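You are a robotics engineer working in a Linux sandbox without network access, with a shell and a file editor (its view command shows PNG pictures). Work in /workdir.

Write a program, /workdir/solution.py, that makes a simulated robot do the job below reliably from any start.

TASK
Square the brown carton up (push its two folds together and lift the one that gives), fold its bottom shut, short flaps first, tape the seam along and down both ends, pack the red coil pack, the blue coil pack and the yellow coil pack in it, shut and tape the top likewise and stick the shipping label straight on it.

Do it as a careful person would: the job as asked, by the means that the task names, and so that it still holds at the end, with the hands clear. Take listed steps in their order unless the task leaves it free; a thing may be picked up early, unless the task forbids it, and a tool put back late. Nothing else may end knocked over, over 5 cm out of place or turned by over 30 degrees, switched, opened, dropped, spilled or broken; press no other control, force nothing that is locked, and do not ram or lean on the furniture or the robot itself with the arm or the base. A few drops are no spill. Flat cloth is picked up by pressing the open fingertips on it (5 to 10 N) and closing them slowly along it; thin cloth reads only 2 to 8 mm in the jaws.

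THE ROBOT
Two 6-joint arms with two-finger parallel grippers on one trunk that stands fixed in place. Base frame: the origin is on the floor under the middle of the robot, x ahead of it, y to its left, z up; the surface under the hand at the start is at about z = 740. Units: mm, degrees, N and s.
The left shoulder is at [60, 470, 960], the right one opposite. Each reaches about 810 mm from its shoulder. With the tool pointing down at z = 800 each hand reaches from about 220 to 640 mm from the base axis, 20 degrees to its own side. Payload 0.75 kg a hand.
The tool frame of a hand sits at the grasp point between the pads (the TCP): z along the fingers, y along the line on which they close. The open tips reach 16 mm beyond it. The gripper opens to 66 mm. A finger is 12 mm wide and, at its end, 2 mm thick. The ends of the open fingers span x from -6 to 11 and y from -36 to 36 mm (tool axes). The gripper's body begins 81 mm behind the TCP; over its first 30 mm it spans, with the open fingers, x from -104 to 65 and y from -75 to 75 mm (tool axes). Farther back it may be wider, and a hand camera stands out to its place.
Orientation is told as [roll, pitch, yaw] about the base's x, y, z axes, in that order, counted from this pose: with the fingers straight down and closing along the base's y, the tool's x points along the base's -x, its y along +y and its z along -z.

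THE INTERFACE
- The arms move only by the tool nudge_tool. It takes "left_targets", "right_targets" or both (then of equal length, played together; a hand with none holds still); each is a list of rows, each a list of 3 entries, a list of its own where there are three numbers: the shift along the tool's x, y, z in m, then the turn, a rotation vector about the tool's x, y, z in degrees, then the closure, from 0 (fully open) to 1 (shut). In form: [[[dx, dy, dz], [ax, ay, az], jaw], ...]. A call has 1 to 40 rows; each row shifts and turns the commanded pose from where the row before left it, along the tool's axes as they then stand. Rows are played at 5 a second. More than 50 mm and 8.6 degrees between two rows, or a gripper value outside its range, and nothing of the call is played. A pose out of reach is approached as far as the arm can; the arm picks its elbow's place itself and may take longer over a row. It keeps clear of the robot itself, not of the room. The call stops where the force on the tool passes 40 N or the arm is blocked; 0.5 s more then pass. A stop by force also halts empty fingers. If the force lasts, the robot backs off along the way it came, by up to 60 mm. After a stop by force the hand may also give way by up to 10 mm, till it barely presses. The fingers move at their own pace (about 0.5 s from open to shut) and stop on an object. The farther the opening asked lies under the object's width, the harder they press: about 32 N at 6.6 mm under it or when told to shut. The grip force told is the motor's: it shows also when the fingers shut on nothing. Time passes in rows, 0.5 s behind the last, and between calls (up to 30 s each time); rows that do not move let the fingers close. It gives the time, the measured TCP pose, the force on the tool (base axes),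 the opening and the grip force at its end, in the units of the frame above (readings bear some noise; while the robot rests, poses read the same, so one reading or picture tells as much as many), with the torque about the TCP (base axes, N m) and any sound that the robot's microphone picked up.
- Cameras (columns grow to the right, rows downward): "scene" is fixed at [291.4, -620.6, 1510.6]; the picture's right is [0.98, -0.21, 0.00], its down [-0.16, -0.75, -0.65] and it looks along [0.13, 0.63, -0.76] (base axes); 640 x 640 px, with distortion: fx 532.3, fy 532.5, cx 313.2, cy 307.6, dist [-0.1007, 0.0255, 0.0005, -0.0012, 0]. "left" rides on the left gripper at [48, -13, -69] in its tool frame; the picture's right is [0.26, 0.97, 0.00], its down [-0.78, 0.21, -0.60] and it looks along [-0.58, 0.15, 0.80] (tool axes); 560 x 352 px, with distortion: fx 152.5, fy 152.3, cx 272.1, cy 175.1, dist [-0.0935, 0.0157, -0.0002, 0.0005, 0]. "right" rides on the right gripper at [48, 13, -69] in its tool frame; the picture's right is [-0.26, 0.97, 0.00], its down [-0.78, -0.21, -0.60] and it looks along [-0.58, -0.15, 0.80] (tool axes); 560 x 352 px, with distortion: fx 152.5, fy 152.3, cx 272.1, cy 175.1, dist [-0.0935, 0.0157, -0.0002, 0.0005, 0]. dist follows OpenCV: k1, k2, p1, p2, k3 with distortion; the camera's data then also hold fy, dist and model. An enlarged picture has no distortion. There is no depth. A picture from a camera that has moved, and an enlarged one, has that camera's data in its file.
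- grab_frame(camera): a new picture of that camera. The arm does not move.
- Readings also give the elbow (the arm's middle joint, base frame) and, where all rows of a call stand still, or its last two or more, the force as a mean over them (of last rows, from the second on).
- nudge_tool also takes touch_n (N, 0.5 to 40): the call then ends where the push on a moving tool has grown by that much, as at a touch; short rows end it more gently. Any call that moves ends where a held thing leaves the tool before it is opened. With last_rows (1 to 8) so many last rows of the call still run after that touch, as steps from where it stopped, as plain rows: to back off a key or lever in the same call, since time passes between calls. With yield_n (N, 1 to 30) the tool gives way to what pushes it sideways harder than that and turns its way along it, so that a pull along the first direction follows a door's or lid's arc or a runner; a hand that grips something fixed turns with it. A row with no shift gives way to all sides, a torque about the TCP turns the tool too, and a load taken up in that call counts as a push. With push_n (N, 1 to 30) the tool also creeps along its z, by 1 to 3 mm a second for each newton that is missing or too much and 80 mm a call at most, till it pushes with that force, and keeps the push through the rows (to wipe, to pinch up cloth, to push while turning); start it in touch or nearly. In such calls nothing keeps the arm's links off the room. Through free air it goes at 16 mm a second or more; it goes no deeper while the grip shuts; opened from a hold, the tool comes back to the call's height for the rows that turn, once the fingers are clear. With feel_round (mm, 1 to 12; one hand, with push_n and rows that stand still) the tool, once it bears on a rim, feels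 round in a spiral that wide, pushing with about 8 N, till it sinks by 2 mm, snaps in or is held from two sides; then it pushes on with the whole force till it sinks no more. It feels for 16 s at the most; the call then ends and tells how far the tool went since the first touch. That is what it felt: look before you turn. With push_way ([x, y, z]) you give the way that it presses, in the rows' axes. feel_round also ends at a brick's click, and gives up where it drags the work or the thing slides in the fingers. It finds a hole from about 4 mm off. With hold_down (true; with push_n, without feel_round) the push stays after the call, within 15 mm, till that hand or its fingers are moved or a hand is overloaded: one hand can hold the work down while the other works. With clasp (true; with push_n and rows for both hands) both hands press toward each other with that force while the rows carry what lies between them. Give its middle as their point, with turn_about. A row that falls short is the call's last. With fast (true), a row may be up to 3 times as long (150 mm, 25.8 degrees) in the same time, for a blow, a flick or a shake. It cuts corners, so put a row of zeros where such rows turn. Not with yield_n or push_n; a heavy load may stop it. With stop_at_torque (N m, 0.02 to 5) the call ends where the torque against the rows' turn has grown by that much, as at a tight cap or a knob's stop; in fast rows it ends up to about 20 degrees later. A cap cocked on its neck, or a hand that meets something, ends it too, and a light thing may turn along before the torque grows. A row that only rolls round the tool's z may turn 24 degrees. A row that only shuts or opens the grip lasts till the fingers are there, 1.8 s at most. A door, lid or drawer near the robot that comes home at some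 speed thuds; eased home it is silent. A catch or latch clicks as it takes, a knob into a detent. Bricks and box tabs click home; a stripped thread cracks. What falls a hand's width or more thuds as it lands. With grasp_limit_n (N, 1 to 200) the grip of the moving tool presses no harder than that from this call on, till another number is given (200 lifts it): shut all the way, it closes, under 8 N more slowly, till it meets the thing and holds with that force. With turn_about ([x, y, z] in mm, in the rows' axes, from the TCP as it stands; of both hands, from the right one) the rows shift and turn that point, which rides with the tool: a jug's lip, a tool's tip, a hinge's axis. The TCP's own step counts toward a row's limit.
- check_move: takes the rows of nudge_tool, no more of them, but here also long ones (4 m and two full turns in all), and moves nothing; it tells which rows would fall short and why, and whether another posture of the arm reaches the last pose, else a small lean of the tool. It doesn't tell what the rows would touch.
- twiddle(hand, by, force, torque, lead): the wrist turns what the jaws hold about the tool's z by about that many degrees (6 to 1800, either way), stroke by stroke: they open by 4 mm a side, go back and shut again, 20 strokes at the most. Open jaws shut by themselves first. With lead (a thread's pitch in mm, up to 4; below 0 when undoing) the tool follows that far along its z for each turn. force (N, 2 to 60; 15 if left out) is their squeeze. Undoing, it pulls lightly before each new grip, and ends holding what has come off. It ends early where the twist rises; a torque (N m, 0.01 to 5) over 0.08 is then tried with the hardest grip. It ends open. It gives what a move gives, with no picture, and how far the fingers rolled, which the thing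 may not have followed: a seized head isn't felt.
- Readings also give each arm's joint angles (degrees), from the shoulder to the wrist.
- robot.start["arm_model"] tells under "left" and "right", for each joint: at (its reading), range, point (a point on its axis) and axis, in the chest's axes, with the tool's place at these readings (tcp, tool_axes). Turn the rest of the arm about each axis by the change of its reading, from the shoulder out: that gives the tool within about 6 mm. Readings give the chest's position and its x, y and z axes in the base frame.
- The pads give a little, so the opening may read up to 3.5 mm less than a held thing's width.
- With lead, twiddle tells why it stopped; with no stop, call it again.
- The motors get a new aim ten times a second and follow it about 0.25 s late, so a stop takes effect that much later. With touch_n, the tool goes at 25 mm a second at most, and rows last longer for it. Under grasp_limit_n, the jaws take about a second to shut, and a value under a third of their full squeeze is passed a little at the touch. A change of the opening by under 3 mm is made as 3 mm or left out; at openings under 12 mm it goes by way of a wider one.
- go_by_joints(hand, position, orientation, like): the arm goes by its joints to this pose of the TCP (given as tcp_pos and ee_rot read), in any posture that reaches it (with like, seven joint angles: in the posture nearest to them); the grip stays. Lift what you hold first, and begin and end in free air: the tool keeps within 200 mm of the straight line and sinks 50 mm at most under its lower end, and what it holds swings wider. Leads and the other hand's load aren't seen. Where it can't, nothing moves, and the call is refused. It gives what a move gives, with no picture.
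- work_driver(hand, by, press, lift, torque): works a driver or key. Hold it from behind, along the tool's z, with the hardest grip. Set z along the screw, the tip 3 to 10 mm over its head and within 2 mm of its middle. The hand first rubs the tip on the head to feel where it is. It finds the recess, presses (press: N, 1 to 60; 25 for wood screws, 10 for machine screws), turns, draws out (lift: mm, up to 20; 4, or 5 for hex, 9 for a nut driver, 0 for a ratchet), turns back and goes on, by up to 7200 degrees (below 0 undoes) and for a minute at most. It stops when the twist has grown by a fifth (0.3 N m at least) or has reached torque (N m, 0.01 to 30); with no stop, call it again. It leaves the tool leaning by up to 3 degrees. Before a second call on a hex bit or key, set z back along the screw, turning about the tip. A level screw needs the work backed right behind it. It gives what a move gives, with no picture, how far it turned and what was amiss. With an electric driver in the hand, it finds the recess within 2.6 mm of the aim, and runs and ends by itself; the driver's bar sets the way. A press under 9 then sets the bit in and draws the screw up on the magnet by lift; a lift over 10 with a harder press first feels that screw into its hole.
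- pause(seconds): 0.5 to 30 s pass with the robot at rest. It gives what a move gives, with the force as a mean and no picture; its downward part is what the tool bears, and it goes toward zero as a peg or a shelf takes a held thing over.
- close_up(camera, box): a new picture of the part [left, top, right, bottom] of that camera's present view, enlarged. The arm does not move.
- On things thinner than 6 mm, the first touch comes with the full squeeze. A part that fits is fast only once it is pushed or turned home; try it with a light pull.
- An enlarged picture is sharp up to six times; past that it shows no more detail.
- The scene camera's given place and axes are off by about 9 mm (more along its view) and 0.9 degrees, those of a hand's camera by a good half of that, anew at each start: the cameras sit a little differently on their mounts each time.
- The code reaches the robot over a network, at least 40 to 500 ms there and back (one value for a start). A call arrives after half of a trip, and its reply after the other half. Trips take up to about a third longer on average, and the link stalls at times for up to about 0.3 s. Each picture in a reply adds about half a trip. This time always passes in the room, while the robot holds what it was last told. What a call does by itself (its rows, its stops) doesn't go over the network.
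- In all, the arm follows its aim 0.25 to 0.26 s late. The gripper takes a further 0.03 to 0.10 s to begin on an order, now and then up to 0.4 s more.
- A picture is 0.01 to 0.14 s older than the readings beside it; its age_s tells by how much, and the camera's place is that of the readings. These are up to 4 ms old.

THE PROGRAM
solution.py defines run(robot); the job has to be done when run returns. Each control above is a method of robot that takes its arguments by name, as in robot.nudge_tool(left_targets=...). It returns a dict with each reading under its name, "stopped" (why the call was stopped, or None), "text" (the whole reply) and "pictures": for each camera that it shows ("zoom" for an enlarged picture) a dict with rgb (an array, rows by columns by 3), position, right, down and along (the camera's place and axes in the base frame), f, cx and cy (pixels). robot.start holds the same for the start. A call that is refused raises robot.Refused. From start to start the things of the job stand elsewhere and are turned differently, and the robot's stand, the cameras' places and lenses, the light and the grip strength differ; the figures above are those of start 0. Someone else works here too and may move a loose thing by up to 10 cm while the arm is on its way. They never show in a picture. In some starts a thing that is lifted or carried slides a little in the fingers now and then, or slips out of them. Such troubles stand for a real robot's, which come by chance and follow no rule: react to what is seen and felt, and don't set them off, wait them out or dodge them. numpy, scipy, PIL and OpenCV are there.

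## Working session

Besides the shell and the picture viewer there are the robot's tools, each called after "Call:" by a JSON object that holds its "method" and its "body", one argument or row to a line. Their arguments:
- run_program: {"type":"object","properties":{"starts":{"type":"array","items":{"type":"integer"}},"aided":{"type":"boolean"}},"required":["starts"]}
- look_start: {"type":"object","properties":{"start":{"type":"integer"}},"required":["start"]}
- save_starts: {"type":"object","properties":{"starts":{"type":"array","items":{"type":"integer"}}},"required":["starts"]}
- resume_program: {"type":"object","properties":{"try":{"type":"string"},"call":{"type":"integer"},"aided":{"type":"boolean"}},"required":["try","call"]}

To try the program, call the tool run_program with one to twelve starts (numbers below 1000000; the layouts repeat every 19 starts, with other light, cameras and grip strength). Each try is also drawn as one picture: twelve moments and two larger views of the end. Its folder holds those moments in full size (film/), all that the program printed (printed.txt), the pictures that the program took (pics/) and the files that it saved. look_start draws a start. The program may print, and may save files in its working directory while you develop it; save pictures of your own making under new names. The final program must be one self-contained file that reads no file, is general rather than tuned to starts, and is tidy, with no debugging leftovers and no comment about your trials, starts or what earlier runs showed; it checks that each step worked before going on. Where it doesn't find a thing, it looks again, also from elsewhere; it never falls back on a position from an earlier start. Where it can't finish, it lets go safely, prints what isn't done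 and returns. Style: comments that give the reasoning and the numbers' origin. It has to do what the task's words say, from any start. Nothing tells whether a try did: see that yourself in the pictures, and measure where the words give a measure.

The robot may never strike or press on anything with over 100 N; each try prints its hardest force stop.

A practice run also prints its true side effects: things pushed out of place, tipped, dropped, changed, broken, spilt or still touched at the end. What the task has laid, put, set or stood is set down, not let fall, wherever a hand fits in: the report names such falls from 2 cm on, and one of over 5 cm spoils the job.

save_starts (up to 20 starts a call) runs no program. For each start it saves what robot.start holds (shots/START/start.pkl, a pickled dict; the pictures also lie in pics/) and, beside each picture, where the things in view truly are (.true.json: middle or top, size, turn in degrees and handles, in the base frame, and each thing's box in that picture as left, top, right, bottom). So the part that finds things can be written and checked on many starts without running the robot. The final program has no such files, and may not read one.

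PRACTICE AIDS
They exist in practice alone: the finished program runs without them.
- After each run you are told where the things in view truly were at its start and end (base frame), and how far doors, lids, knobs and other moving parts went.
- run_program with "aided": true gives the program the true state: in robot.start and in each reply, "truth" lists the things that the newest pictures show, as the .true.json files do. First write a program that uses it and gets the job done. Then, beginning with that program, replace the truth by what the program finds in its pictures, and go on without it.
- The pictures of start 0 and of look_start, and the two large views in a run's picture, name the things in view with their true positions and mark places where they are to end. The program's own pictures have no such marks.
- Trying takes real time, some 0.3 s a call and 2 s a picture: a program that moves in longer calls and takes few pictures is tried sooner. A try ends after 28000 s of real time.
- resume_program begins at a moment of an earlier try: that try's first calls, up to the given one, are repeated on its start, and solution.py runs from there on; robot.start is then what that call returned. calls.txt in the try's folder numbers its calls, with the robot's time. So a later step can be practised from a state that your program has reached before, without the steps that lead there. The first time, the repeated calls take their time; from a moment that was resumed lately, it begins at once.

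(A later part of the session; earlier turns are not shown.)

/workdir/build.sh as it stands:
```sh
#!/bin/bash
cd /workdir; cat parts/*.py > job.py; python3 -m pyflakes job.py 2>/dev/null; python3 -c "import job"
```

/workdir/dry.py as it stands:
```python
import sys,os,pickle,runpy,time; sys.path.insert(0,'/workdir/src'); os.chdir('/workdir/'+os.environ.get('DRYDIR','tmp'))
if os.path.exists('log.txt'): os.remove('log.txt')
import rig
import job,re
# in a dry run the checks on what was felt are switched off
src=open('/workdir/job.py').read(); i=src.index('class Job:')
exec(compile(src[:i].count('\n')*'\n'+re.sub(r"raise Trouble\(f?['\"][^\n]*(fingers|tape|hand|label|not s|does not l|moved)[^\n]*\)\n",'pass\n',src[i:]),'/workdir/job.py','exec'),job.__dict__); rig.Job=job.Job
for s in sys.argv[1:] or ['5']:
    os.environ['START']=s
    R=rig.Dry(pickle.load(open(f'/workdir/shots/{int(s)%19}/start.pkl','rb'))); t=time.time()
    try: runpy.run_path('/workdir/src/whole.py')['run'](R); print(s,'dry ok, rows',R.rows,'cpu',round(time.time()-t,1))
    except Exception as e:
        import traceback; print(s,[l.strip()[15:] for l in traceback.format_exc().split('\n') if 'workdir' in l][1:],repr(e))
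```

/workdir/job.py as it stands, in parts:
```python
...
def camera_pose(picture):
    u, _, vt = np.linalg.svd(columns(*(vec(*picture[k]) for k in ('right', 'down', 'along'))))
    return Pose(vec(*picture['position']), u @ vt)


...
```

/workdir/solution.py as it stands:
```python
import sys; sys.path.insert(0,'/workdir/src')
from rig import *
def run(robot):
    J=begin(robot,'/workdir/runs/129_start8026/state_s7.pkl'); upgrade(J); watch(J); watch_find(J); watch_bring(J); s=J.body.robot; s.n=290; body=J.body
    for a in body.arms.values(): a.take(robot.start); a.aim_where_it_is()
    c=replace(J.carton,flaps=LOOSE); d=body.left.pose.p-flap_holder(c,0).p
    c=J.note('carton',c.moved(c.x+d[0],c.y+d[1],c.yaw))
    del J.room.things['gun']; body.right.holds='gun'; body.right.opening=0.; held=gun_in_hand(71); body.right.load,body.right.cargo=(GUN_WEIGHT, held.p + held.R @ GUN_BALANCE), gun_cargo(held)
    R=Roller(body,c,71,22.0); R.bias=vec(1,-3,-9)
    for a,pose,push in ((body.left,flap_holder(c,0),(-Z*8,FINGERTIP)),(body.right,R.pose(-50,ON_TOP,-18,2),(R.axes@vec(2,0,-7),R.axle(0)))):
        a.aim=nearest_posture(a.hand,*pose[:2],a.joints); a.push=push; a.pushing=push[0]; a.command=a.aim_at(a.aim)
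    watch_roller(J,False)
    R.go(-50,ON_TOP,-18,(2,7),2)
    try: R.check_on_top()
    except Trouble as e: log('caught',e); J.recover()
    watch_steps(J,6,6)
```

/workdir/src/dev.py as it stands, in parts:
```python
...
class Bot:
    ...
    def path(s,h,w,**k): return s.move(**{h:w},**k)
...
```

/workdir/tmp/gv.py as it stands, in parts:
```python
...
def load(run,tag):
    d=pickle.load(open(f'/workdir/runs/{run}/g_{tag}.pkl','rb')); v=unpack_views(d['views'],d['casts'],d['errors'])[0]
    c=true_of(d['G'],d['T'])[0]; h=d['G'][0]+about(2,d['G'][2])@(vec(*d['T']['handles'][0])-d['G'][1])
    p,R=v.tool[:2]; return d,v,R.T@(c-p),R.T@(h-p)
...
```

```bash
cd /workdir && cut -c1-150 runs/131_start8026/log.txt; N=$(grep seen runs/131_start8026/log.txt | tail -1 | sed 's/\[\([0-9]*\)\].*/\1/'); python3 tmp/tv.py 131_start8026:$N; cat tmp/tv.py; grep -n "def is_taped" -A22 parts/40_seeing.py
```

```text
[291] -50 16 -18 F(2, 7) lack[31  1 15] tw6.0 b[ 1 -3 -9] f[-13  14   8]  
[292] -138 16 -3 F(0, 0) lack[-4 -9 -3] tw0.0 b[ 1 -3 -9] f[ 12 -14 -18]  rip rip
caught the roller has not come up onto the top
[299] force [13. 31.] ['recover2443', 'withdraw2431']
[300] heard [' snap']
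[306] seen (389.2,-214.4) -40.1 w90 f[85 65 90 49] 0.98 d [2. 4.] 
hold 70.34311923754788
[316] find red tape gun 130 (336,-526,-51) 
~ tapi  13
[319] find red tape gun 130 (337,-527,-51) 
[327] find red tape gun 60 (337,-526,-50) 
hold 65.19652863433159
hold 67.70624839576486
hold 70.80210774889858
[343] -146 -43 3 F(0, 0) lack[  4  -4 -12] tw0.0 b[ 0 -3 -9] f[-16  18   8]  
[344] -134 -43 3 F(0, 0) lack[ 3  0 -4] tw0.0 b[  0  -3 -11] f[-14  17   7]  
[345] -128 -43 3 F(3, 0) lack[-8  0  0] tw3.4 b[  0  -3 -11] f[ 5 -9 -8]  
[346] -128 -43 3 F(5, 0) lack[-4  0  1] tw4.8 b[  0  -3 -11] f[  5 -11 -10]  rip
[347] -128 -29 3 F(6, 0) lack[-6  1  3] tw4.8 b[ 0 -2 -9] f[  7 -14 -16]  
[348] -128 -29 3 F(8, 0) lack[-9 -1 -1] tw4.8 b[ 0 -3 -9] f[-4 -4 -6]  
[349] -128 -10 3 F(8, 0) lack[-14  -1  -1] tw4.8 b[  0  -4 -10] f[  6 -15 -18]  rip
[350] -130 -8 0 F(0, 0) lack[ 1  0 -2] tw0.0 b[  0  -4 -10] f[-14  17   8]  
[351] -126 16 -3 F(0, 0) lack[ 0  1 -1] tw0.0 b[  0  -3 -10] f[  0   0 -13]  
[352] -106 19 -8 F(0, 0) lack[ 0  1 -2] tw0.0 b[  0  -2 -10] f[-10  17  10]  
[353] -101 16 -8 F(0, 2) lack[ 4 -1 -4] tw0.0 b[  0  -2 -10] f[-7 11  9]  rip
[354] -96 16 -9 F(1, 6) lack[-6 -2 -3] tw0.0 b[  0  -2 -10] f[-7 12 20]  rip
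[355] -50 16 -18 F(2, 7) lack[ 6 -2  0] tw3.4 b[  0  -4 -10] f[-4  7 14]  rip
[363] 25 16 -30 F(2, 7) lack[6 0 0] tw6.0 b[  4  -4 -10] f[-5 -8  9]  rip rip rip rip
[364] 70 16 -38 F(2, 7) lack[2 1 1] tw6.0 b[  6  -3 -10] f[-10 -11   2]  rip rip rip
[365] 82 16 -40 F(2, 7) lack[0 1 2] tw6.0 b[  6  -3 -10] f[-11 -10   2]  rip
[366] 88 16 -42 F(2, 7) lack[-1  0  2] tw6.0 b[  6  -3 -10] f[-11 -10   2]  
[367] 92 16 -42 F(2, 7) lack[0 0 2] tw6.0 b[  6  -3 -10] f[-10 -11   2]  
[368] 96 16 -42 F(2, 7) lack[0 0 2] tw6.0 b[  6  -3 -10] f[-10 -11   2]  
[369] 100 16 -42 F(2, 7) lack[ 0 -1  2] tw6.0 b[  6  -3 -10] f[-12 -10   2]  rip
[370] 103 16 -42 F(2, 7) lack[0 0 2] tw6.0 b[  6  -3 -10] f[-12 -10   2]  
[371] 100 18 -55 F(0, 0) lack[-5  1  1] tw0.0 b[  6  -3 -10] f[-14 -13 -10]  
[372] 126 16 -60 F(0, 0) lack[-6  2  4] tw-0.0 b[  6  -3 -10] f[-18 -14 -10]  
[373] 134 -6 -60 F(0, 0) lack[-6  1  2] tw-0.0 b[ 2 -2 -9] f[4 3 1]  
[374] 128 -6 -60 F(0, 0) lack[-3 -1  1] tw-0.0 b[ 2 -3 -8] f[20 15 -2]  
[375] 128 -6 -60 F(-3, 0) lack[1 0 0] tw-0.0 b[ 2 -3 -8] f[17 15 -2]  
[376] 128 -6 -60 F(-6, 0) lack[ 6  1 -4] tw-0.0 b[  2  -2 -11] f[13 12 -4]  
[377] 128 -6 -60 F(-9, 0) lack[ 7  0 -1] tw-1.4 b[  2  -2 -11] f[-2 -3 -5]  
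[378] 128 -6 -60 F(-12, 0) lack[ 3  2 10] tw-4.8 b[ 2 -1 -5] f[ 1 -4 -3]  rip
[379] 128 -28 -60 F(-14, 0) lack[ 3  0 -5] tw-6.0 b[ 2 -1 -5] f[12  2  0]  
[380] 128 -43 -60 F(-14, 0) lack[ 5 -2 -8] tw-6.0 b[ 2 -2 -5] f[13  2  3]  rip
[381] 128 -43 -48 F(-8.399999999999999, 0) lack[ 6 -1 -6] tw-6.0 b[ 2 -2 -5] f[20 14 -3]  
[382] heard [' snap']
[382] 128 -43 -42 F(-8.399999999999999, 0) lack[ 7 -2 -7] tw-6.0 b[ 2 -2 -5] f[20 15  0]  snap
[383] 165 -33 -40 F(0, 0) lack[-11   0   4] tw-3.4 b[ 2 -2 -5] f[-15 -13 -12]  
hold 71.51641477009586
[393] find red tape gun 130 (334,-521,-51) 
[401] seen (387.2,-214.6) -39.9 w90 f[90 90 86 87] 0.99 d [-2. -0.] 
## checkpoint s7 call 405 t None
"""tv.py RUN N.. : rectified top and end walls from the measure views"""
import sys; sys.path.insert(0,'/workdir/src')
from rig import *
def rect(v,c,o,a,b,A,B,img=None):
    P=c.point(*o)+A[None,:,None]*(c.point(*a)-c.centre)+B[:,None,None]*(c.point(*b)-c.centre)
    uv=v.pixels(P).astype(np.float32); return cv2.remap(v.rgb if img is None else img,uv[...,0],uv[...,1],cv2.INTER_LINEAR)
if __name__=='__main__':
  rows=[]
  for arg in sys.argv[1:]:
    r,n=arg.split(':'); d=sorted(glob.glob(f'/workdir/runs/{r}*'))[0]
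    D=pickle.load(open(f'{d}/m{int(n):03d}.pkl','rb')); V=unpack_views(D['views'],D['casts'],D['errors']); c=D['found']
    B=np.arange(85,-85,-1.); A=np.arange(-115,115,1.); H=np.arange(0,100,1.)
    def strip(f):
        return np.hstack([np.clip(rect(V[2],c,(-END,0,TOP),(0,0,-1),(0,1,0),H[::-1],B,f(V[2]))*f.k,0,255).astype(np.uint8),rect(V[0],c,(0,0,TOP),(1,0,0),(0,1,0),A,B,f(V[0])),np.clip(rect(V[1],c,(END,0,TOP),(0,0,-1),(0,1,0),H,B,f(V[1]))*f.k,0,255).astype(np.uint8)])
    f=lambda v:v.rgb; f.k=2.
    g=lambda v:np.repeat(np.clip((-v.hues[...,1]+v.hues[...,0])*150,0,255).astype(np.uint8)[...,None],3,2); g.k=1.
    rows.append(np.hstack([strip(f),strip(g)]))
  cv2.imwrite('/workdir/tmp/z.png',cv2.resize(np.vstack(rows),None,fx=1.3,fy=1.3)[...,::-1])
265:def is_taped(carton, views):
266-    """Whether no spot of the seam or of the ends below it shows as bare board. Tape is 0.25 to 0.6 more
267-    orange than the board beside it; glare or a glancing view can hide that, but not from all sides."""
268-    spots = [(along, TOP, Z) for along in range(-104, 105, 16)]
269-    spots += [(side * END, TOP - down, side * carton.along) for side in (-1, 1) for down in (12, 28)]
270-    for along, up, normal in spots:
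271-        points = np.array([carton.point(along, across, up) for across in (0, -48, 48)])
272-        tints = [view.read(view.hues[..., 0] - view.hues[..., 1], points) for view in views
273-                 if unit(view.origin - points[0]) @ normal > 0.4]
274-        if tints and 0.3 < max(tint[0] for tint in tints) and max(tint[0] - tint[1:].max() for tint in tints) < 0.1:
275-            return False
276-    return True
277-
278-
279-def find_held_gun(view):
280-    """The gun's swing in the right hand, as that hand's camera shows; None if it shows no gun. The fit also
281-    shifts the gun along its handle, but that mostly takes up the camera's own error and is not kept."""
282-    def form_for(values):
283-        return GUN.form.placed(*gun_in_hand(*values)[:2]).placed(*view.tool[:2])
284-
285-    def overlap(values):
286-        covered = form_for(values).miss(view.origin, rays) < 0
287-        return (covered & red[rows, cols]).sum() / (covered | red[rows, cols]).sum()
```

View /workdir/tmp/z.png

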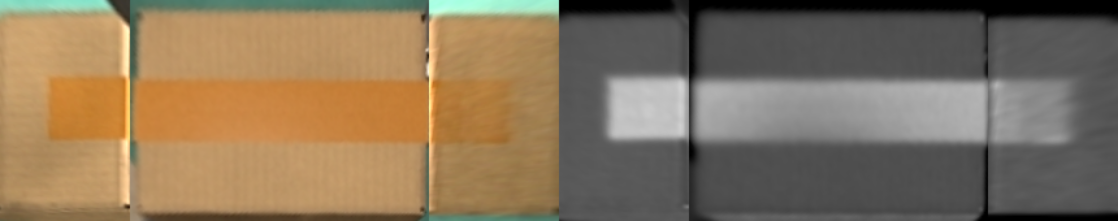

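```bash
cd /workdir; cat > tmp/tails.py <<'EOF'
"""tails.py RUNPREFIX : rectified views of each tape check in real runs (top from the measure view, ends from the close looks)"""
import sys,glob,json,os,numpy as np,cv2
rows=[]
for d in sorted(glob.glob(f'/workdir/runs/{sys.argv[1]}_start*')):
    P=sorted(glob.glob(d+'/pics/*.json')); P=[p for p in P if 'true' not in p]; M=[json.load(open(p)) for p in P]; row=[]
    for i in range(3,len(P)-1):
        if not(P[i].endswith('left.json') and P[i+1].endswith('right.json')): continue
        a,b=np.array(M[i]['position']),np.array(M[i+1]['position']); s=np.linalg.norm((a-b)[:2])
        if 545<s<625 and abs(a[2]-b[2])<45 and max(a[2],b[2])<1065 and np.array(M[i]['along'])@(b-a)>0:
            ims=[]
            mid=(a+b)/2; u=(b-a)*[1,1,0]; u/=np.linalg.norm(u); w=np.cross([0,0,1],u); top=918 if mid[2]>990 else 845
            for k,sgn in ((i,-1),(i-3,0),(i+1,1)):
                m=M[k]; im=cv2.imread(P[k][:-4]+'png'); B=np.arange(-90,90,1.3)
                if sgn: A=np.arange(-10,100,1.3)[::sgn]; X=np.r_[mid[:2],top]+u*114*sgn-np.array([0,0,1])*A[None,:,None]+w*B[:,None,None]
                else: A=np.arange(-130,130,1.3); X=np.r_[mid[:2],top]+u*A[None,:,None]+w*B[:,None,None]
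                c=(X-m['position'])@np.array([m['right'],m['down'],m['along']]).T; x=c[...,:2]/c[...,2:]; r2=(x**2).sum(-1,keepdims=True); x=x*(1+m['dist'][0]*r2+m['dist'][1]*r2*r2)
                o=cv2.remap(im,(x[...,0]*m['f']+m['cx']).astype('f'),(x[...,1]*m['f']+m['cy']).astype('f'),cv2.INTER_LINEAR)
                ims+= [np.clip(o*(150/max(np.median(o[...,2]),30)),0,255).astype('uint8'),np.zeros((len(B),2,3),'uint8')]
            o=np.hstack(ims); cv2.putText(o,f'{d[-4:]} {"bot" if top>900 else "top"} {os.path.basename(P[i])[:3]}',(2,12),0,0.4,(255,255,255)); row.append(o)
    rows+=row
n=4; rows+=[rows[0]*0]*(-len(rows)%n)
cv2.imwrite('/workdir/tmp/z.png',np.vstack([np.hstack(rows[i:i+n]) for i in range(0,len(rows),n)]))
EOF
python3 tmp/tails.py 128
```

```text
(no output)
```

View /workdir/tmp/z.png

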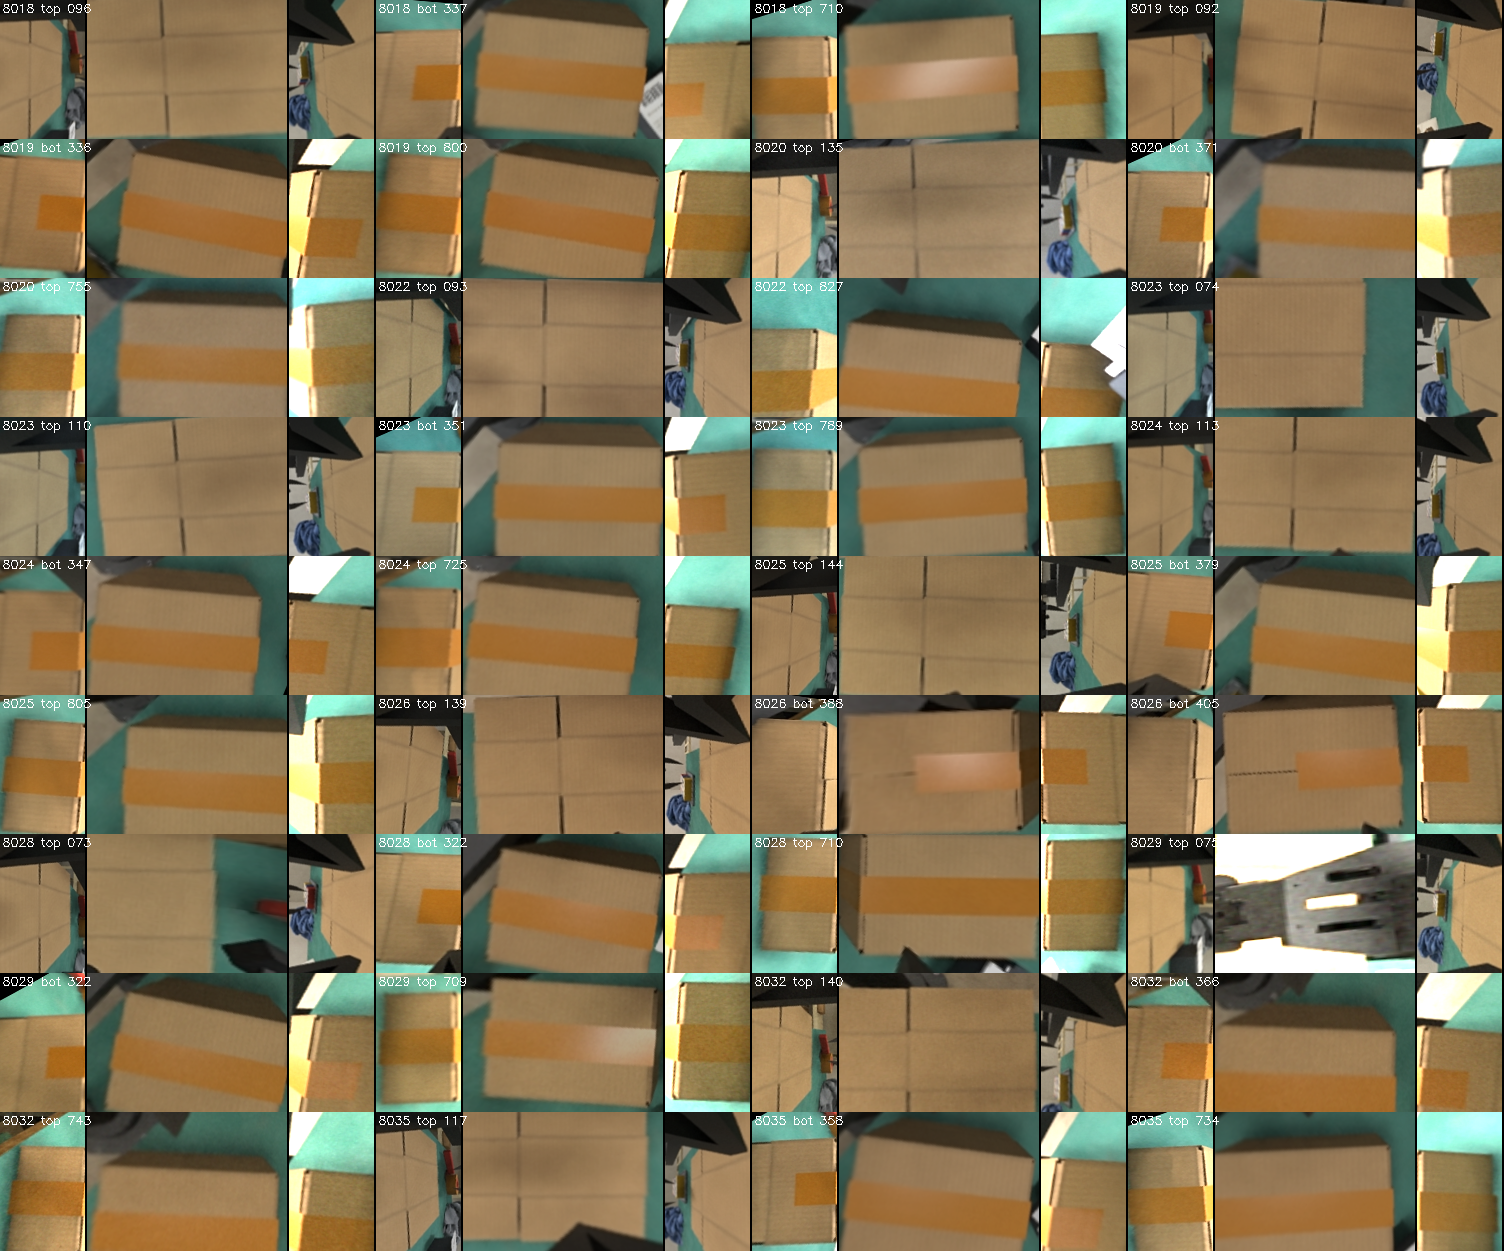

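```bash
cd /workdir && ./build.sh && cp job.py solution.py && wc -l solution.py && python3 -m py_compile solution.py && diff -r parts tmp/parts_128 | head -150
```

```text
2500 solution.py
diff -r parts/70_poses.py tmp/parts_128/70_poses.py
375,376c375
<     a degree as twice that, and both as far more where there is less than 5 to spare. Room that lacks at the
<     stand counts by its square, too, so that a carton is fetched even out of a tight corner.
---
>     a degree as twice that, and both as far more where there is less than 5 to spare.
393c392
<     path = [np.argmax((spare - 0.5 * np.minimum(spare, 0) ** 2).ravel() - costs)]
---
>     path = [np.argmax(spare.ravel() - costs)]
diff -r parts/75_roller.py tmp/parts_128/75_roller.py
54c54
<         """Start the tape on the right end, and lay it on the top far enough to hold the flaps."""
---
>         """Start the tape on the right end, and bring the roller up onto the top."""
65,73c65
<         self.check_on_top()
<         self.go(-50, ON_TOP, -18, (2, 7), 2, trim=Y)
<         self.check_on_top()
< 
<     def check_on_top(self):
<         """A roller that has caught on the edge lags and pries the jaws open. It is drawn back first,
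<         or it would shove the carton away as soon as the left hand lets go."""
<         if self.lack[0] > 19 or self.arm.width > self.width + 5.5:
<             self.go(-ON_WALL - 10, ON_TOP, -3)
---
>         if self.lack[0] > 19:
diff -r parts/80_job.py tmp/parts_128/80_job.py
441a442
>         roller.go(-50, ON_TOP, -18, (2, 7), 2, trim=Y)
```

```bash
cd /workdir && cat dryall.sh && (timeout 300 ./dryall.sh 3 2>&1 | tail -30)
```

```text
#!/bin/bash
# dryall.sh STARTS : dry runs of the whole job, two at a time
cd /workdir; ./build.sh
printf "%s\n" "$@" | timeout 3000 xargs -P2 -I{} sh -c 'mkdir -p tmp/dry{}; DRYDIR=tmp/dry{} OMP_NUM_THREADS=1 OPENBLAS_NUM_THREADS=1 python3 dry.py {} | cut -c1-300 > tmp/dry{}/out.txt'
for s in "$@"; do echo "$((s%19)) $(cat tmp/dry$s/out.txt | sed 's/dry ok, //' | tr '\n' ' ') $(grep -v "^## check\|tape \[\|recover\|GAVE\|===" tmp/dry$s/log.txt | sed 's/^~ //;s/  / /' | uniq | cut -c1-200 | paste -sd'|' | cut -c1-420)"; done
3 3 rows 4995 cpu 70.2  tapi 390,-210,-40 12|<lam 360,-180,-80 20|relay 17|relay 22|relay 17|pack 12|relay 17|pack 12|relay 17|pack 12|relay 17|tapi 410,-160,-35 14|labe 400,-140,-80 22|labe 22
```

Call:
{"method": "run_program", "body": {
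  "starts": [9009,9014,9015,9018,9019,9021,9022,9024,9010,9017]
}}

```text
start 9009: the program ran to its end; ended at 2004 s after 831 calls; force stops 0; side effects: none; picture: runs/132_start9009/film.png
truly, at the start (base frame, mm): red coil pack middle [395.0, 283.0, 766.0], turned -102.0 degrees; brown carton inside top [404.0, -73.0, 818.0], turned -113.0 degrees; blue coil pack middle [375.0, 197.0, 766.0], turned -104.0 degrees; yellow coil pack middle [354.0, 112.0, 766.0], turned -101.0 degrees; shipping label middle [590.0, -368.0, 815.0], turned -100.0 degrees; grey pack tray middle [375.0, 197.0, 747.0], turned -103.0 degrees; brown carton back bottom flap middle [305.0, -194.0, 751.0], turned to 0.0 degrees (shut 90.0, open 0.0); brown carton back wall middle [387.0, -229.0, 751.0], turned to 178.0 degrees (shut 90.0, open 0.0); brown carton front bottom flap middle [363.0, -56.0, 742.0], turned to 0.0 degrees (shut 90.0, open 0.0); brown carton left bottom flap middle [381.0, -25.0, 748.0], turned to 0.0 degrees (shut 90.0, open 0.0); brown carton left wall middle [459.0, -58.0, 748.0], turned to 2.0 degrees (shut 90.0, open 0.0); brown carton back top flap middle [469.0, -263.0, 751.0], turned to 0.0 degrees (shut 90.0, open 0.0); brown carton front top flap middle [527.0, -125.0, 742.0], turned to 0.0 degrees (shut 90.0, open 0.0); brown carton left top flap middle [537.0, -91.0, 748.0], turned to 0.0 degrees (shut 90.0, open 0.0); blue work shirt middle [626.0, 288.0, 784.0], its own corners (two of the hem, then the upper outer ends) [[533.0, 280.0, 743.0], [636.0, 305.0, 742.0], [545.0, 164.0, 752.0], [558.0, 347.0, 741.0]], the middle of its top edge [734.0, 256.0, 745.0], 12% lying open; label feeder middle [616.0, -372.0, 777.0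], turned -100.0 degrees
truly, at the end (base frame, mm): brown carton middle [482.0, -134.0, 792.0], turned -78.0 degrees; shipping label middle [371.0, -158.0, 845.0], turned 11.0 degrees; brown carton right top flap middle [422.0, -223.0, 839.0], turned to 89.8 degrees (shut 90.0, open 0.0); brown carton right wall middle [430.0, -260.0, 792.0], turned to 89.6 degrees (shut 90.0, open 0.0); brown carton back top flap middle [369.0, -159.0, 843.0], turned to 90.1 degrees (shut 90.0, open 0.0); brown carton front top flap middle [445.0, -142.0, 843.0], turned to 90.1 degrees (shut 90.0, open 0.0); brown carton back wall middle [332.0, -167.0, 792.0], turned to 90.4 degrees (shut 90.0, open 0.0); brown carton left top flap middle [392.0, -78.0, 839.0], turned to 89.8 degrees (shut 90.0, open 0.0); grey pack tray middle [375.0, 197.0, 747.0], turned -103.0 degrees; label feeder middle [616.0, -372.0, 777.0], turned -100.0 degrees; blue work shirt middle [626.0, 288.0, 784.0], its own corners (two of the hem, then the upper outer ends) [[533.0, 280.0, 743.0], [636.0, 305.0, 742.0], [545.0, 164.0, 752.0], [558.0, 347.0, 741.0]], the middle of its top edge [734.0, 256.0, 745.0], 12% lying open; red tape gun middle [376.0, -534.0, 769.0], turned -103.0 degrees; brown carton left wall middle [384.0, -41.0, 792.0], turned to 89.6 degrees (shut 90.0, open 0.0)
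truly, parts that move: brown carton back bottom flap turns from 90 (shut) to 0 (open) degrees: 0 at the start, 0 to 90.3 on the way, 90 at the end; brown carton back wall turns from 90 (shut) to 0 (open) degrees: 178 at the start, 45 to 178 on the way, 90.4 at the end; brown carton front bottom flap turns from 90 (shut) to 0 (open) degrees: 0 at the start, -1.5 to 90.3 on the way, 90 at the end; brown carton left bottom flap turns from 90 (shut) to 0 (open) degrees: 0 at the start, 0 to 126.5 on the way, 89.7 at the end; brown carton left wall turns from 90 (shut) to 0 (open) degrees: 2 at the start, 2 to 135 on the way, 89.6 at the end; brown carton back top flap turns from 90 (shut) to 0 (open) degrees: 0 at the start, -1.3 to 90.4 on the way, 90.1 at the end; brown carton front top flap turns from 90 (shut) to 0 (open) degrees: 0 at the start, -0.8 to 90.3 on the way, 90.1 at the end; brown carton left top flap turns from 90 (shut) to 0 (open) degrees: 0 at the start, 0 to 126.2 on the way, 89.8 at the end
The carton is packed, taped and labelled.

start 9014: the program ran to its end; ended at 1981 s after 826 calls; force stops 0; side effects: none; picture: runs/132_start9014/film.png
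truly, at the start (base frame, mm): brown carton middle [436.0, -61.0, 742.0], turned -108.0 degrees; red coil pack middle [438.0, 366.0, 766.0], turned -88.0 degrees; brown carton inside top [393.0, -47.0, 819.0], turned -108.0 degrees; blue coil pack middle [438.0, 278.0, 766.0], turned -90.0 degrees; yellow coil pack middle [439.0, 190.0, 766.0], turned -87.0 degrees; shipping label middle [621.0, -232.0, 815.0], turned -60.0 degrees; grey pack tray middle [438.0, 278.0, 747.0], turned -89.0 degrees; brown carton front bottom flap middle [351.0, -33.0, 742.0], turned to 0.0 degrees (shut 90.0, open 0.0); brown carton back bottom flap middle [305.0, -176.0, 751.0], turned to 0.0 degrees (shut 90.0, open 0.0); brown carton left bottom flap middle [366.0, -1.0, 749.0], turned to 0.0 degrees (shut 90.0, open 0.0); brown carton back wall middle [390.0, -203.0, 751.0], turned to 178.0 degrees (shut 90.0, open 0.0); brown carton left wall middle [446.0, -27.0, 749.0], turned to 2.0 degrees (shut 90.0, open 0.0); blue work shirt middle [625.0, 388.0, 784.0], its own corners (two of the hem, then the upper outer ends) [[533.0, 380.0, 743.0], [636.0, 406.0, 742.0], [545.0, 264.0, 752.0], [558.0, 447.0, 741.0]], the middle of its top edge [734.0, 357.0, 745.0], 12% lying open; brown carton left top flap middle [527.0, -53.0, 749.0], turned to 0.0 degrees (shut 90.0, open 0.0); brown carton front top flap middle [520.0, -88.0, 742.0], turned to 0.0 degrees (shut 90.0, open 0.0); brown carton back top flap middle [474.0, -230.0, 751.0], turned to 0.0 degrees (shut 90.0, open 0.0)
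truly, at the end (base frame, mm): brown carton middle [442.0, -104.0, 792.0], turned -77.0 degrees; shipping label middle [333.0, -128.0, 845.0], turned 12.0 degrees; brown carton right top flap middle [383.0, -193.0, 839.0], turned to 89.8 degrees (shut 90.0, open 0.0); brown carton right wall middle [391.0, -230.0, 792.0], turned to 89.6 degrees (shut 90.0, open 0.0); brown carton back top flap middle [329.0, -130.0, 843.0], turned to 90.1 degrees (shut 90.0, open 0.0); brown carton front top flap middle [405.0, -112.0, 843.0], turned to 90.1 degrees (shut 90.0, open 0.0); red tape gun middle [389.0, -449.0, 769.0], turned -101.0 degrees; grey pack tray middle [438.0, 278.0, 747.0], turned -89.0 degrees; brown carton back wall middle [292.0, -138.0, 792.0], turned to 90.4 degrees (shut 90.0, open 0.0); brown carton left top flap middle [351.0, -49.0, 839.0], turned to 89.8 degrees (shut 90.0, open 0.0); blue work shirt middle [625.0, 388.0, 784.0], its own corners (two of the hem, then the upper outer ends) [[533.0, 380.0, 743.0], [636.0, 406.0, 742.0], [545.0, 264.0, 752.0], [558.0, 447.0, 741.0]], the middle of its top edge [734.0, 357.0, 745.0], 12% lying open; label feeder middle [643.0, -219.0, 777.0], turned -60.0 degrees; grey work shirt middle [638.0, -521.0, 786.0], its own corners (two of the hem, then the upper outer ends) [[733.0, -562.0, 742.0], [704.0, -545.0, 741.0], [735.0, -481.0, 770.0], [733.0, -494.0, 744.0]], the middle of its top edge [580.0, -499.0, 820.0], 12% lying open; brown carton left wall middle [343.0, -12.0, 792.0], turned to 89.6 degrees (shut 90.0, open 0.0)
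truly, parts that move: brown carton front bottom flap turns from 90 (shut) to 0 (open) degrees: 0 at the start, -1.3 to 90.4 on the way, 90 at the end; brown carton back bottom flap turns from 90 (shut) to 0 (open) degrees: 0 at the start, -0.1 to 90.3 on the way, 89.9 at the end; brown carton left bottom flap turns from 90 (shut) to 0 (open) degrees: 0 at the start, 0 to 127 on the way, 89.7 at the end; brown carton back wall turns from 90 (shut) to 0 (open) degrees: 178 at the start, 45 to 178 on the way, 90.4 at the end; brown carton left wall turns from 90 (shut) to 0 (open) degrees: 2 at the start, 2 to 135 on the way, 89.6 at the end; brown carton left top flap turns from 90 (shut) to 0 (open) degrees: 0 at the start, 0 to 127.1 on the way, 89.8 at the end; brown carton front top flap turns from 90 (shut) to 0 (open) degrees: 0 at the start, -0.7 to 90.3 on the way, 90.1 at the end; brown carton back top flap turns from 90 (shut) to 0 (open) degrees: 0 at the start, -1 to 90.3 on the way, 90.1 at the end
The carton is packed, taped and labelled.

start 9015: the program ran to its end; ended at 1767 s after 836 calls; force stops 0; side effects: yellow coil pack was let fall 2 cm into its place; picture: runs/132_start9015/film.png
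truly, at the start (base frame, mm): brown carton middle [396.0, -91.0, 742.0], turned -106.0 degrees; red coil pack middle [341.0, 333.0, 766.0], turned -84.0 degrees; brown carton inside top [353.0, -79.0, 818.0], turned -106.0 degrees; blue coil pack middle [347.0, 245.0, 766.0], turned -87.0 degrees; yellow coil pack middle [354.0, 157.0, 766.0], turned -84.0 degrees; shipping label middle [561.0, -330.0, 815.0], turned -116.0 degrees; grey pack tray middle [347.0, 245.0, 747.0], turned -86.0 degrees; blue work shirt middle [575.0, 338.0, 784.0], its own corners (two of the hem, then the upper outer ends) [[483.0, 330.0, 743.0], [586.0, 356.0, 742.0], [495.0, 214.0, 752.0], [508.0, 397.0, 741.0]], the middle of its top edge [684.0, 307.0, 745.0], 12% lying open; brown carton left bottom flap middle [324.0, -34.0, 748.0], turned to 0.0 degrees (shut 90.0, open 0.0); brown carton front bottom flap middle [311.0, -67.0, 742.0], turned to 0.0 degrees (shut 90.0, open 0.0); brown carton back bottom flap middle [271.0, -212.0, 751.0], turned to 0.0 degrees (shut 90.0, open 0.0); brown carton left wall middle [406.0, -57.0, 748.0], turned to 2.0 degrees (shut 90.0, open 0.0); brown carton back wall middle [356.0, -235.0, 751.0], turned to 178.0 degrees (shut 90.0, open 0.0); brown carton left top flap middle [488.0, -80.0, 748.0], turned to 0.0 degrees (shut 90.0, open 0.0); brown carton front top flap middle [482.0, -115.0, 742.0], turned to 0.0 degrees (shut 90.0, open 0.0); brown carton back top flap middle [442.0, -259.0, 751.0], turned to 0.0 degrees (shut 90.0, open 0.0)
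truly, at the end (base frame, mm): brown carton middle [479.0, -38.0, 792.0], turned -78.0 degrees; shipping label middle [370.0, -60.0, 845.0], turned 12.0 degrees; brown carton right top flap middle [420.0, -127.0, 839.0], turned to 89.8 degrees (shut 90.0, open 0.0); brown carton right wall middle [428.0, -164.0, 792.0], turned to 89.6 degrees (shut 90.0, open 0.0); blue work shirt middle [575.0, 338.0, 784.0], its own corners (two of the hem, then the upper outer ends) [[483.0, 330.0, 743.0], [586.0, 356.0, 742.0], [495.0, 214.0, 752.0], [508.0, 397.0, 741.0]], the middle of its top edge [684.0, 307.0, 745.0], 12% lying open; label feeder middle [584.0, -342.0, 777.0], turned -116.0 degrees; grey pack tray middle [347.0, 245.0, 747.0], turned -86.0 degrees; brown carton back top flap middle [366.0, -63.0, 843.0], turned to 90.0 degrees (shut 90.0, open 0.0); brown carton front top flap middle [442.0, -46.0, 843.0], turned to 90.1 degrees (shut 90.0, open 0.0); brown carton back wall middle [329.0, -72.0, 792.0], turned to 90.5 degrees (shut 90.0, open 0.0); red tape gun middle [360.0, -539.0, 769.0], turned -97.0 degrees; brown carton left top flap middle [388.0, 17.0, 839.0], turned to 89.8 degrees (shut 90.0, open 0.0); brown carton left wall middle [380.0, 55.0, 792.0], turned to 89.5 degrees (shut 90.0, open 0.0); grey work shirt middle [588.0, -571.0, 786.0], its own corners (two of the hem, then the upper outer ends) [[683.0, -612.0, 742.0], [654.0, -595.0, 741.0], [685.0, -531.0, 770.0], [683.0, -544.0, 744.0]], the middle of its top edge [530.0, -549.0, 820.0], 12% lying open
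truly, parts that move: brown carton left bottom flap turns from 90 (shut) to 0 (open) degrees: 0 at the start, 0 to 126.5 on the way, 89.7 at the end; brown carton front bottom flap turns from 90 (shut) to 0 (open) degrees: 0 at the start, -1.2 to 90.3 on the way, 90 at the end; brown carton back bottom flap turns from 90 (shut) to 0 (open) degrees: 0 at the start, 0 to 90.3 on the way, 90 at the end; brown carton left wall turns from 90 (shut) to 0 (open) degrees: 2 at the start, 2 to 135 on the way, 89.5 at the end; brown carton back wall turns from 90 (shut) to 0 (open) degrees: 178 at the start, 45 to 178 on the way, 90.5 at the end; brown carton left top flap turns from 90 (shut) to 0 (open) degrees: 0 at the start, 0 to 126.7 on the way, 89.8 at the end; brown carton front top flap turns from 90 (shut) to 0 (open) degrees: 0 at the start, -1.2 to 90.3 on the way, 90.1 at the end; brown carton back top flap turns from 90 (shut) to 0 (open) degrees: 0 at the start, -1.3 to 90.3 on the way, 90 at the end
The carton is packed, taped and labelled.

start 9018: the program ran to its end; ended at 1756 s after 753 calls; force stops 0; side effects: none; picture: runs/132_start9018/film.png
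truly, at the start (base frame, mm): brown carton middle [388.0, -130.0, 742.0], turned -100.0 degrees; red coil pack middle [411.0, 126.0, 766.0], turned 87.0 degrees; brown carton inside top [344.0, -122.0, 818.0], turned -100.0 degrees; blue coil pack middle [418.0, 214.0, 766.0], turned 85.0 degrees; yellow coil pack middle [425.0, 302.0, 766.0], turned 88.0 degrees; shipping label middle [605.0, -367.0, 815.0], turned -87.0 degrees; grey pack tray middle [418.0, 214.0, 747.0], turned 86.0 degrees; brown carton left bottom flap middle [310.0, -81.0, 748.0], turned to 0.0 degrees (shut 90.0, open 0.0); brown carton front bottom flap middle [301.0, -115.0, 742.0], turned to 0.0 degrees (shut 90.0, open 0.0); brown carton left wall middle [394.0, -95.0, 748.0], turned to 2.0 degrees (shut 90.0, open 0.0); brown carton back bottom flap middle [276.0, -263.0, 751.0], turned to 0.0 degrees (shut 90.0, open 0.0); brown carton back wall middle [363.0, -278.0, 751.0], turned to 178.0 degrees (shut 90.0, open 0.0); brown carton left top flap middle [478.0, -109.0, 748.0], turned to 0.0 degrees (shut 90.0, open 0.0); brown carton front top flap middle [476.0, -144.0, 742.0], turned to 0.0 degrees (shut 90.0, open 0.0); brown carton right bottom flap middle [274.0, -298.0, 744.0], turned to -0.0 degrees (shut 90.0, open 0.0); brown carton right wall middle [358.0, -312.0, 744.0], turned to 2.0 degrees (shut 90.0, open 0.0)
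truly, at the end (base frame, mm): brown carton middle [452.0, -95.0, 792.0], turned -37.0 degrees; shipping label middle [391.0, -187.0, 845.0], turned 53.0 degrees; brown carton back top flap middle [384.0, -188.0, 843.0], turned to 90.2 degrees (shut 90.0, open 0.0); brown carton right top flap middle [466.0, -201.0, 839.0], turned to 89.9 degrees (shut 90.0, open 0.0); brown carton back wall middle [362.0, -219.0, 792.0], turned to 90.3 degrees (shut 90.0, open 0.0); brown carton front top flap middle [430.0, -126.0, 843.0], turned to 90.2 degrees (shut 90.0, open 0.0); brown carton right wall middle [497.0, -224.0, 792.0], turned to 89.7 degrees (shut 90.0, open 0.0); brown carton left top flap middle [348.0, -113.0, 839.0], turned to 89.9 degrees (shut 90.0, open 0.0); grey pack tray middle [418.0, 214.0, 747.0], turned 86.0 degrees; blue work shirt middle [625.0, 288.0, 784.0], its own corners (two of the hem, then the upper outer ends) [[533.0, 280.0, 743.0], [636.0, 306.0, 742.0], [545.0, 164.0, 752.0], [558.0, 347.0, 741.0]], the middle of its top edge [734.0, 257.0, 745.0], 12% lying open; brown carton left wall middle [317.0, -91.0, 792.0], turned to 89.7 degrees (shut 90.0, open 0.0); label feeder middle [631.0, -366.0, 777.0], turned -87.0 degrees; red tape gun middle [357.0, -549.0, 769.0], turned -91.0 degrees
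truly, parts that move: brown carton left bottom flap turns from 90 (shut) to 0 (open) degrees: 0 at the start, 0 to 126.7 on the way, 89.7 at the end; brown carton front bottom flap turns from 90 (shut) to 0 (open) degrees: 0 at the start, -1.3 to 90.4 on the way, 90 at the end; brown carton left wall turns from 90 (shut) to 0 (open) degrees: 2 at the start, 2 to 135 on the way, 89.7 at the end; brown carton back bottom flap turns from 90 (shut) to 0 (open) degrees: 0 at the start, -0.6 to 90.3 on the way, 90 at the end; brown carton back wall turns from 90 (shut) to 0 (open) degrees: 178 at the start, 45 to 178 on the way, 90.3 at the end; brown carton left top flap turns from 90 (shut) to 0 (open) degrees: 0 at the start, 0 to 126.6 on the way, 89.9 at the end; brown carton front top flap turns from 90 (shut) to 0 (open) degrees: 0 at the start, -1.3 to 90.3 on the way, 90.2 at the end; brown carton right bottom flap turns from 90 (shut) to 0 (open) degrees: -0 at the start, -0 to 126.3 on the way, 89.7 at the end
The carton is packed, taped and labelled.

start 9019: the program ran to its end; ended at 1841 s after 820 calls; force stops 0; side effects: blue coil pack was let fall 2 cm into its place; picture: runs/132_start9019/film.png
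truly, at the start (base frame, mm): brown carton middle [407.0, -40.0, 742.0], turned -97.0 degrees; red coil pack middle [354.0, 327.0, 766.0], turned -93.0 degrees; brown carton inside top [362.0, -34.0, 818.0], turned -97.0 degrees; blue coil pack middle [347.0, 239.0, 766.0], turned -95.0 degrees; yellow coil pack middle [340.0, 152.0, 766.0], turned -92.0 degrees; shipping label middle [568.0, -320.0, 815.0], turned -94.0 degrees; grey pack tray middle [347.0, 239.0, 747.0], turned -94.0 degrees; brown carton left bottom flap middle [327.0, 6.0, 748.0], turned to 0.0 degrees (shut 90.0, open 0.0); brown carton left wall middle [411.0, -5.0, 748.0], turned to 2.0 degrees (shut 90.0, open 0.0); brown carton front bottom flap middle [319.0, -29.0, 742.0], turned to 0.0 degrees (shut 90.0, open 0.0); blue work shirt middle [575.0, 338.0, 784.0], its own corners (two of the hem, then the upper outer ends) [[483.0, 330.0, 743.0], [586.0, 356.0, 742.0], [495.0, 214.0, 752.0], [508.0, 397.0, 741.0]], the middle of its top edge [684.0, 307.0, 745.0], 12% lying open; brown carton back bottom flap middle [300.0, -177.0, 751.0], turned to 0.0 degrees (shut 90.0, open 0.0); brown carton left top flap middle [495.0, -16.0, 748.0], turned to 0.0 degrees (shut 90.0, open 0.0); brown carton right bottom flap middle [299.0, -213.0, 744.0], turned to -0.0 degrees (shut 90.0, open 0.0); brown carton back wall middle [388.0, -188.0, 751.0], turned to 178.0 degrees (shut 90.0, open 0.0); brown carton right wall middle [383.0, -224.0, 744.0], turned to 2.0 degrees (shut 90.0, open 0.0)
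truly, at the end (base frame, mm): brown carton middle [445.0, -103.0, 792.0], turned -81.0 degrees; shipping label middle [335.0, -123.0, 845.0], turned 9.0 degrees; brown carton right top flap middle [381.0, -188.0, 839.0], turned to 89.8 degrees (shut 90.0, open 0.0); brown carton right wall middle [387.0, -226.0, 792.0], turned to 89.6 degrees (shut 90.0, open 0.0); brown carton back top flap middle [331.0, -122.0, 843.0], turned to 90.1 degrees (shut 90.0, open 0.0); brown carton front top flap middle [407.0, -109.0, 843.0], turned to 90.1 degrees (shut 90.0, open 0.0); blue work shirt middle [575.0, 338.0, 784.0], its own corners (two of the hem, then the upper outer ends) [[483.0, 330.0, 743.0], [586.0, 356.0, 742.0], [495.0, 214.0, 752.0], [508.0, 397.0, 741.0]], the middle of its top edge [684.0, 307.0, 745.0], 12% lying open; grey pack tray middle [347.0, 239.0, 747.0], turned -94.0 degrees; label feeder middle [594.0, -322.0, 777.0], turned -94.0 degrees; brown carton back wall middle [293.0, -128.0, 792.0], turned to 90.4 degrees (shut 90.0, open 0.0); brown carton left top flap middle [357.0, -43.0, 839.0], turned to 89.8 degrees (shut 90.0, open 0.0); red tape gun middle [322.0, -514.0, 769.0], turned -94.0 degrees; grey work shirt middle [588.0, -571.0, 786.0], its own corners (two of the hem, then the upper outer ends) [[683.0, -612.0, 742.0], [654.0, -595.0, 741.0], [685.0, -531.0, 770.0], [683.0, -544.0, 744.0]], the middle of its top edge [530.0, -549.0, 820.0], 12% lying open; brown carton left wall middle [351.0, -5.0, 792.0], turned to 89.6 degrees (shut 90.0, open 0.0)
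truly, parts that move: brown carton left bottom flap turns from 90 (shut) to 0 (open) degrees: 0 at the start, 0 to 126.8 on the way, 89.7 at the end; brown carton left wall turns from 90 (shut) to 0 (open) degrees: 2 at the start, 2 to 135 on the way, 89.6 at the end; brown carton front bottom flap turns from 90 (shut) to 0 (open) degrees: 0 at the start, -1.2 to 90.3 on the way, 90 at the end; brown carton back bottom flap turns from 90 (shut) to 0 (open) degrees: 0 at the start, 0 to 90.3 on the way, 90 at the end; brown carton left top flap turns from 90 (shut) to 0 (open) degrees: 0 at the start, 0 to 126.8 on the way, 89.8 at the end; brown carton right bottom flap turns from 90 (shut) to 0 (open) degrees: -0 at the start, -0 to 126.3 on the way, 89.7 at the end; brown carton back wall turns from 90 (shut) to 0 (open) degrees: 178 at the start, 45 to 178 on the way, 90.4 at the end; brown carton right wall turns from 90 (shut) to 0 (open) degrees: 2 at the start, 2 to 135 on the way, 89.6 at the end
The carton is packed, taped and labelled.

start 9021: the program ran to its end; ended at 1811 s after 874 calls; force stops 0; side effects: none; picture: runs/132_start9021/film.png
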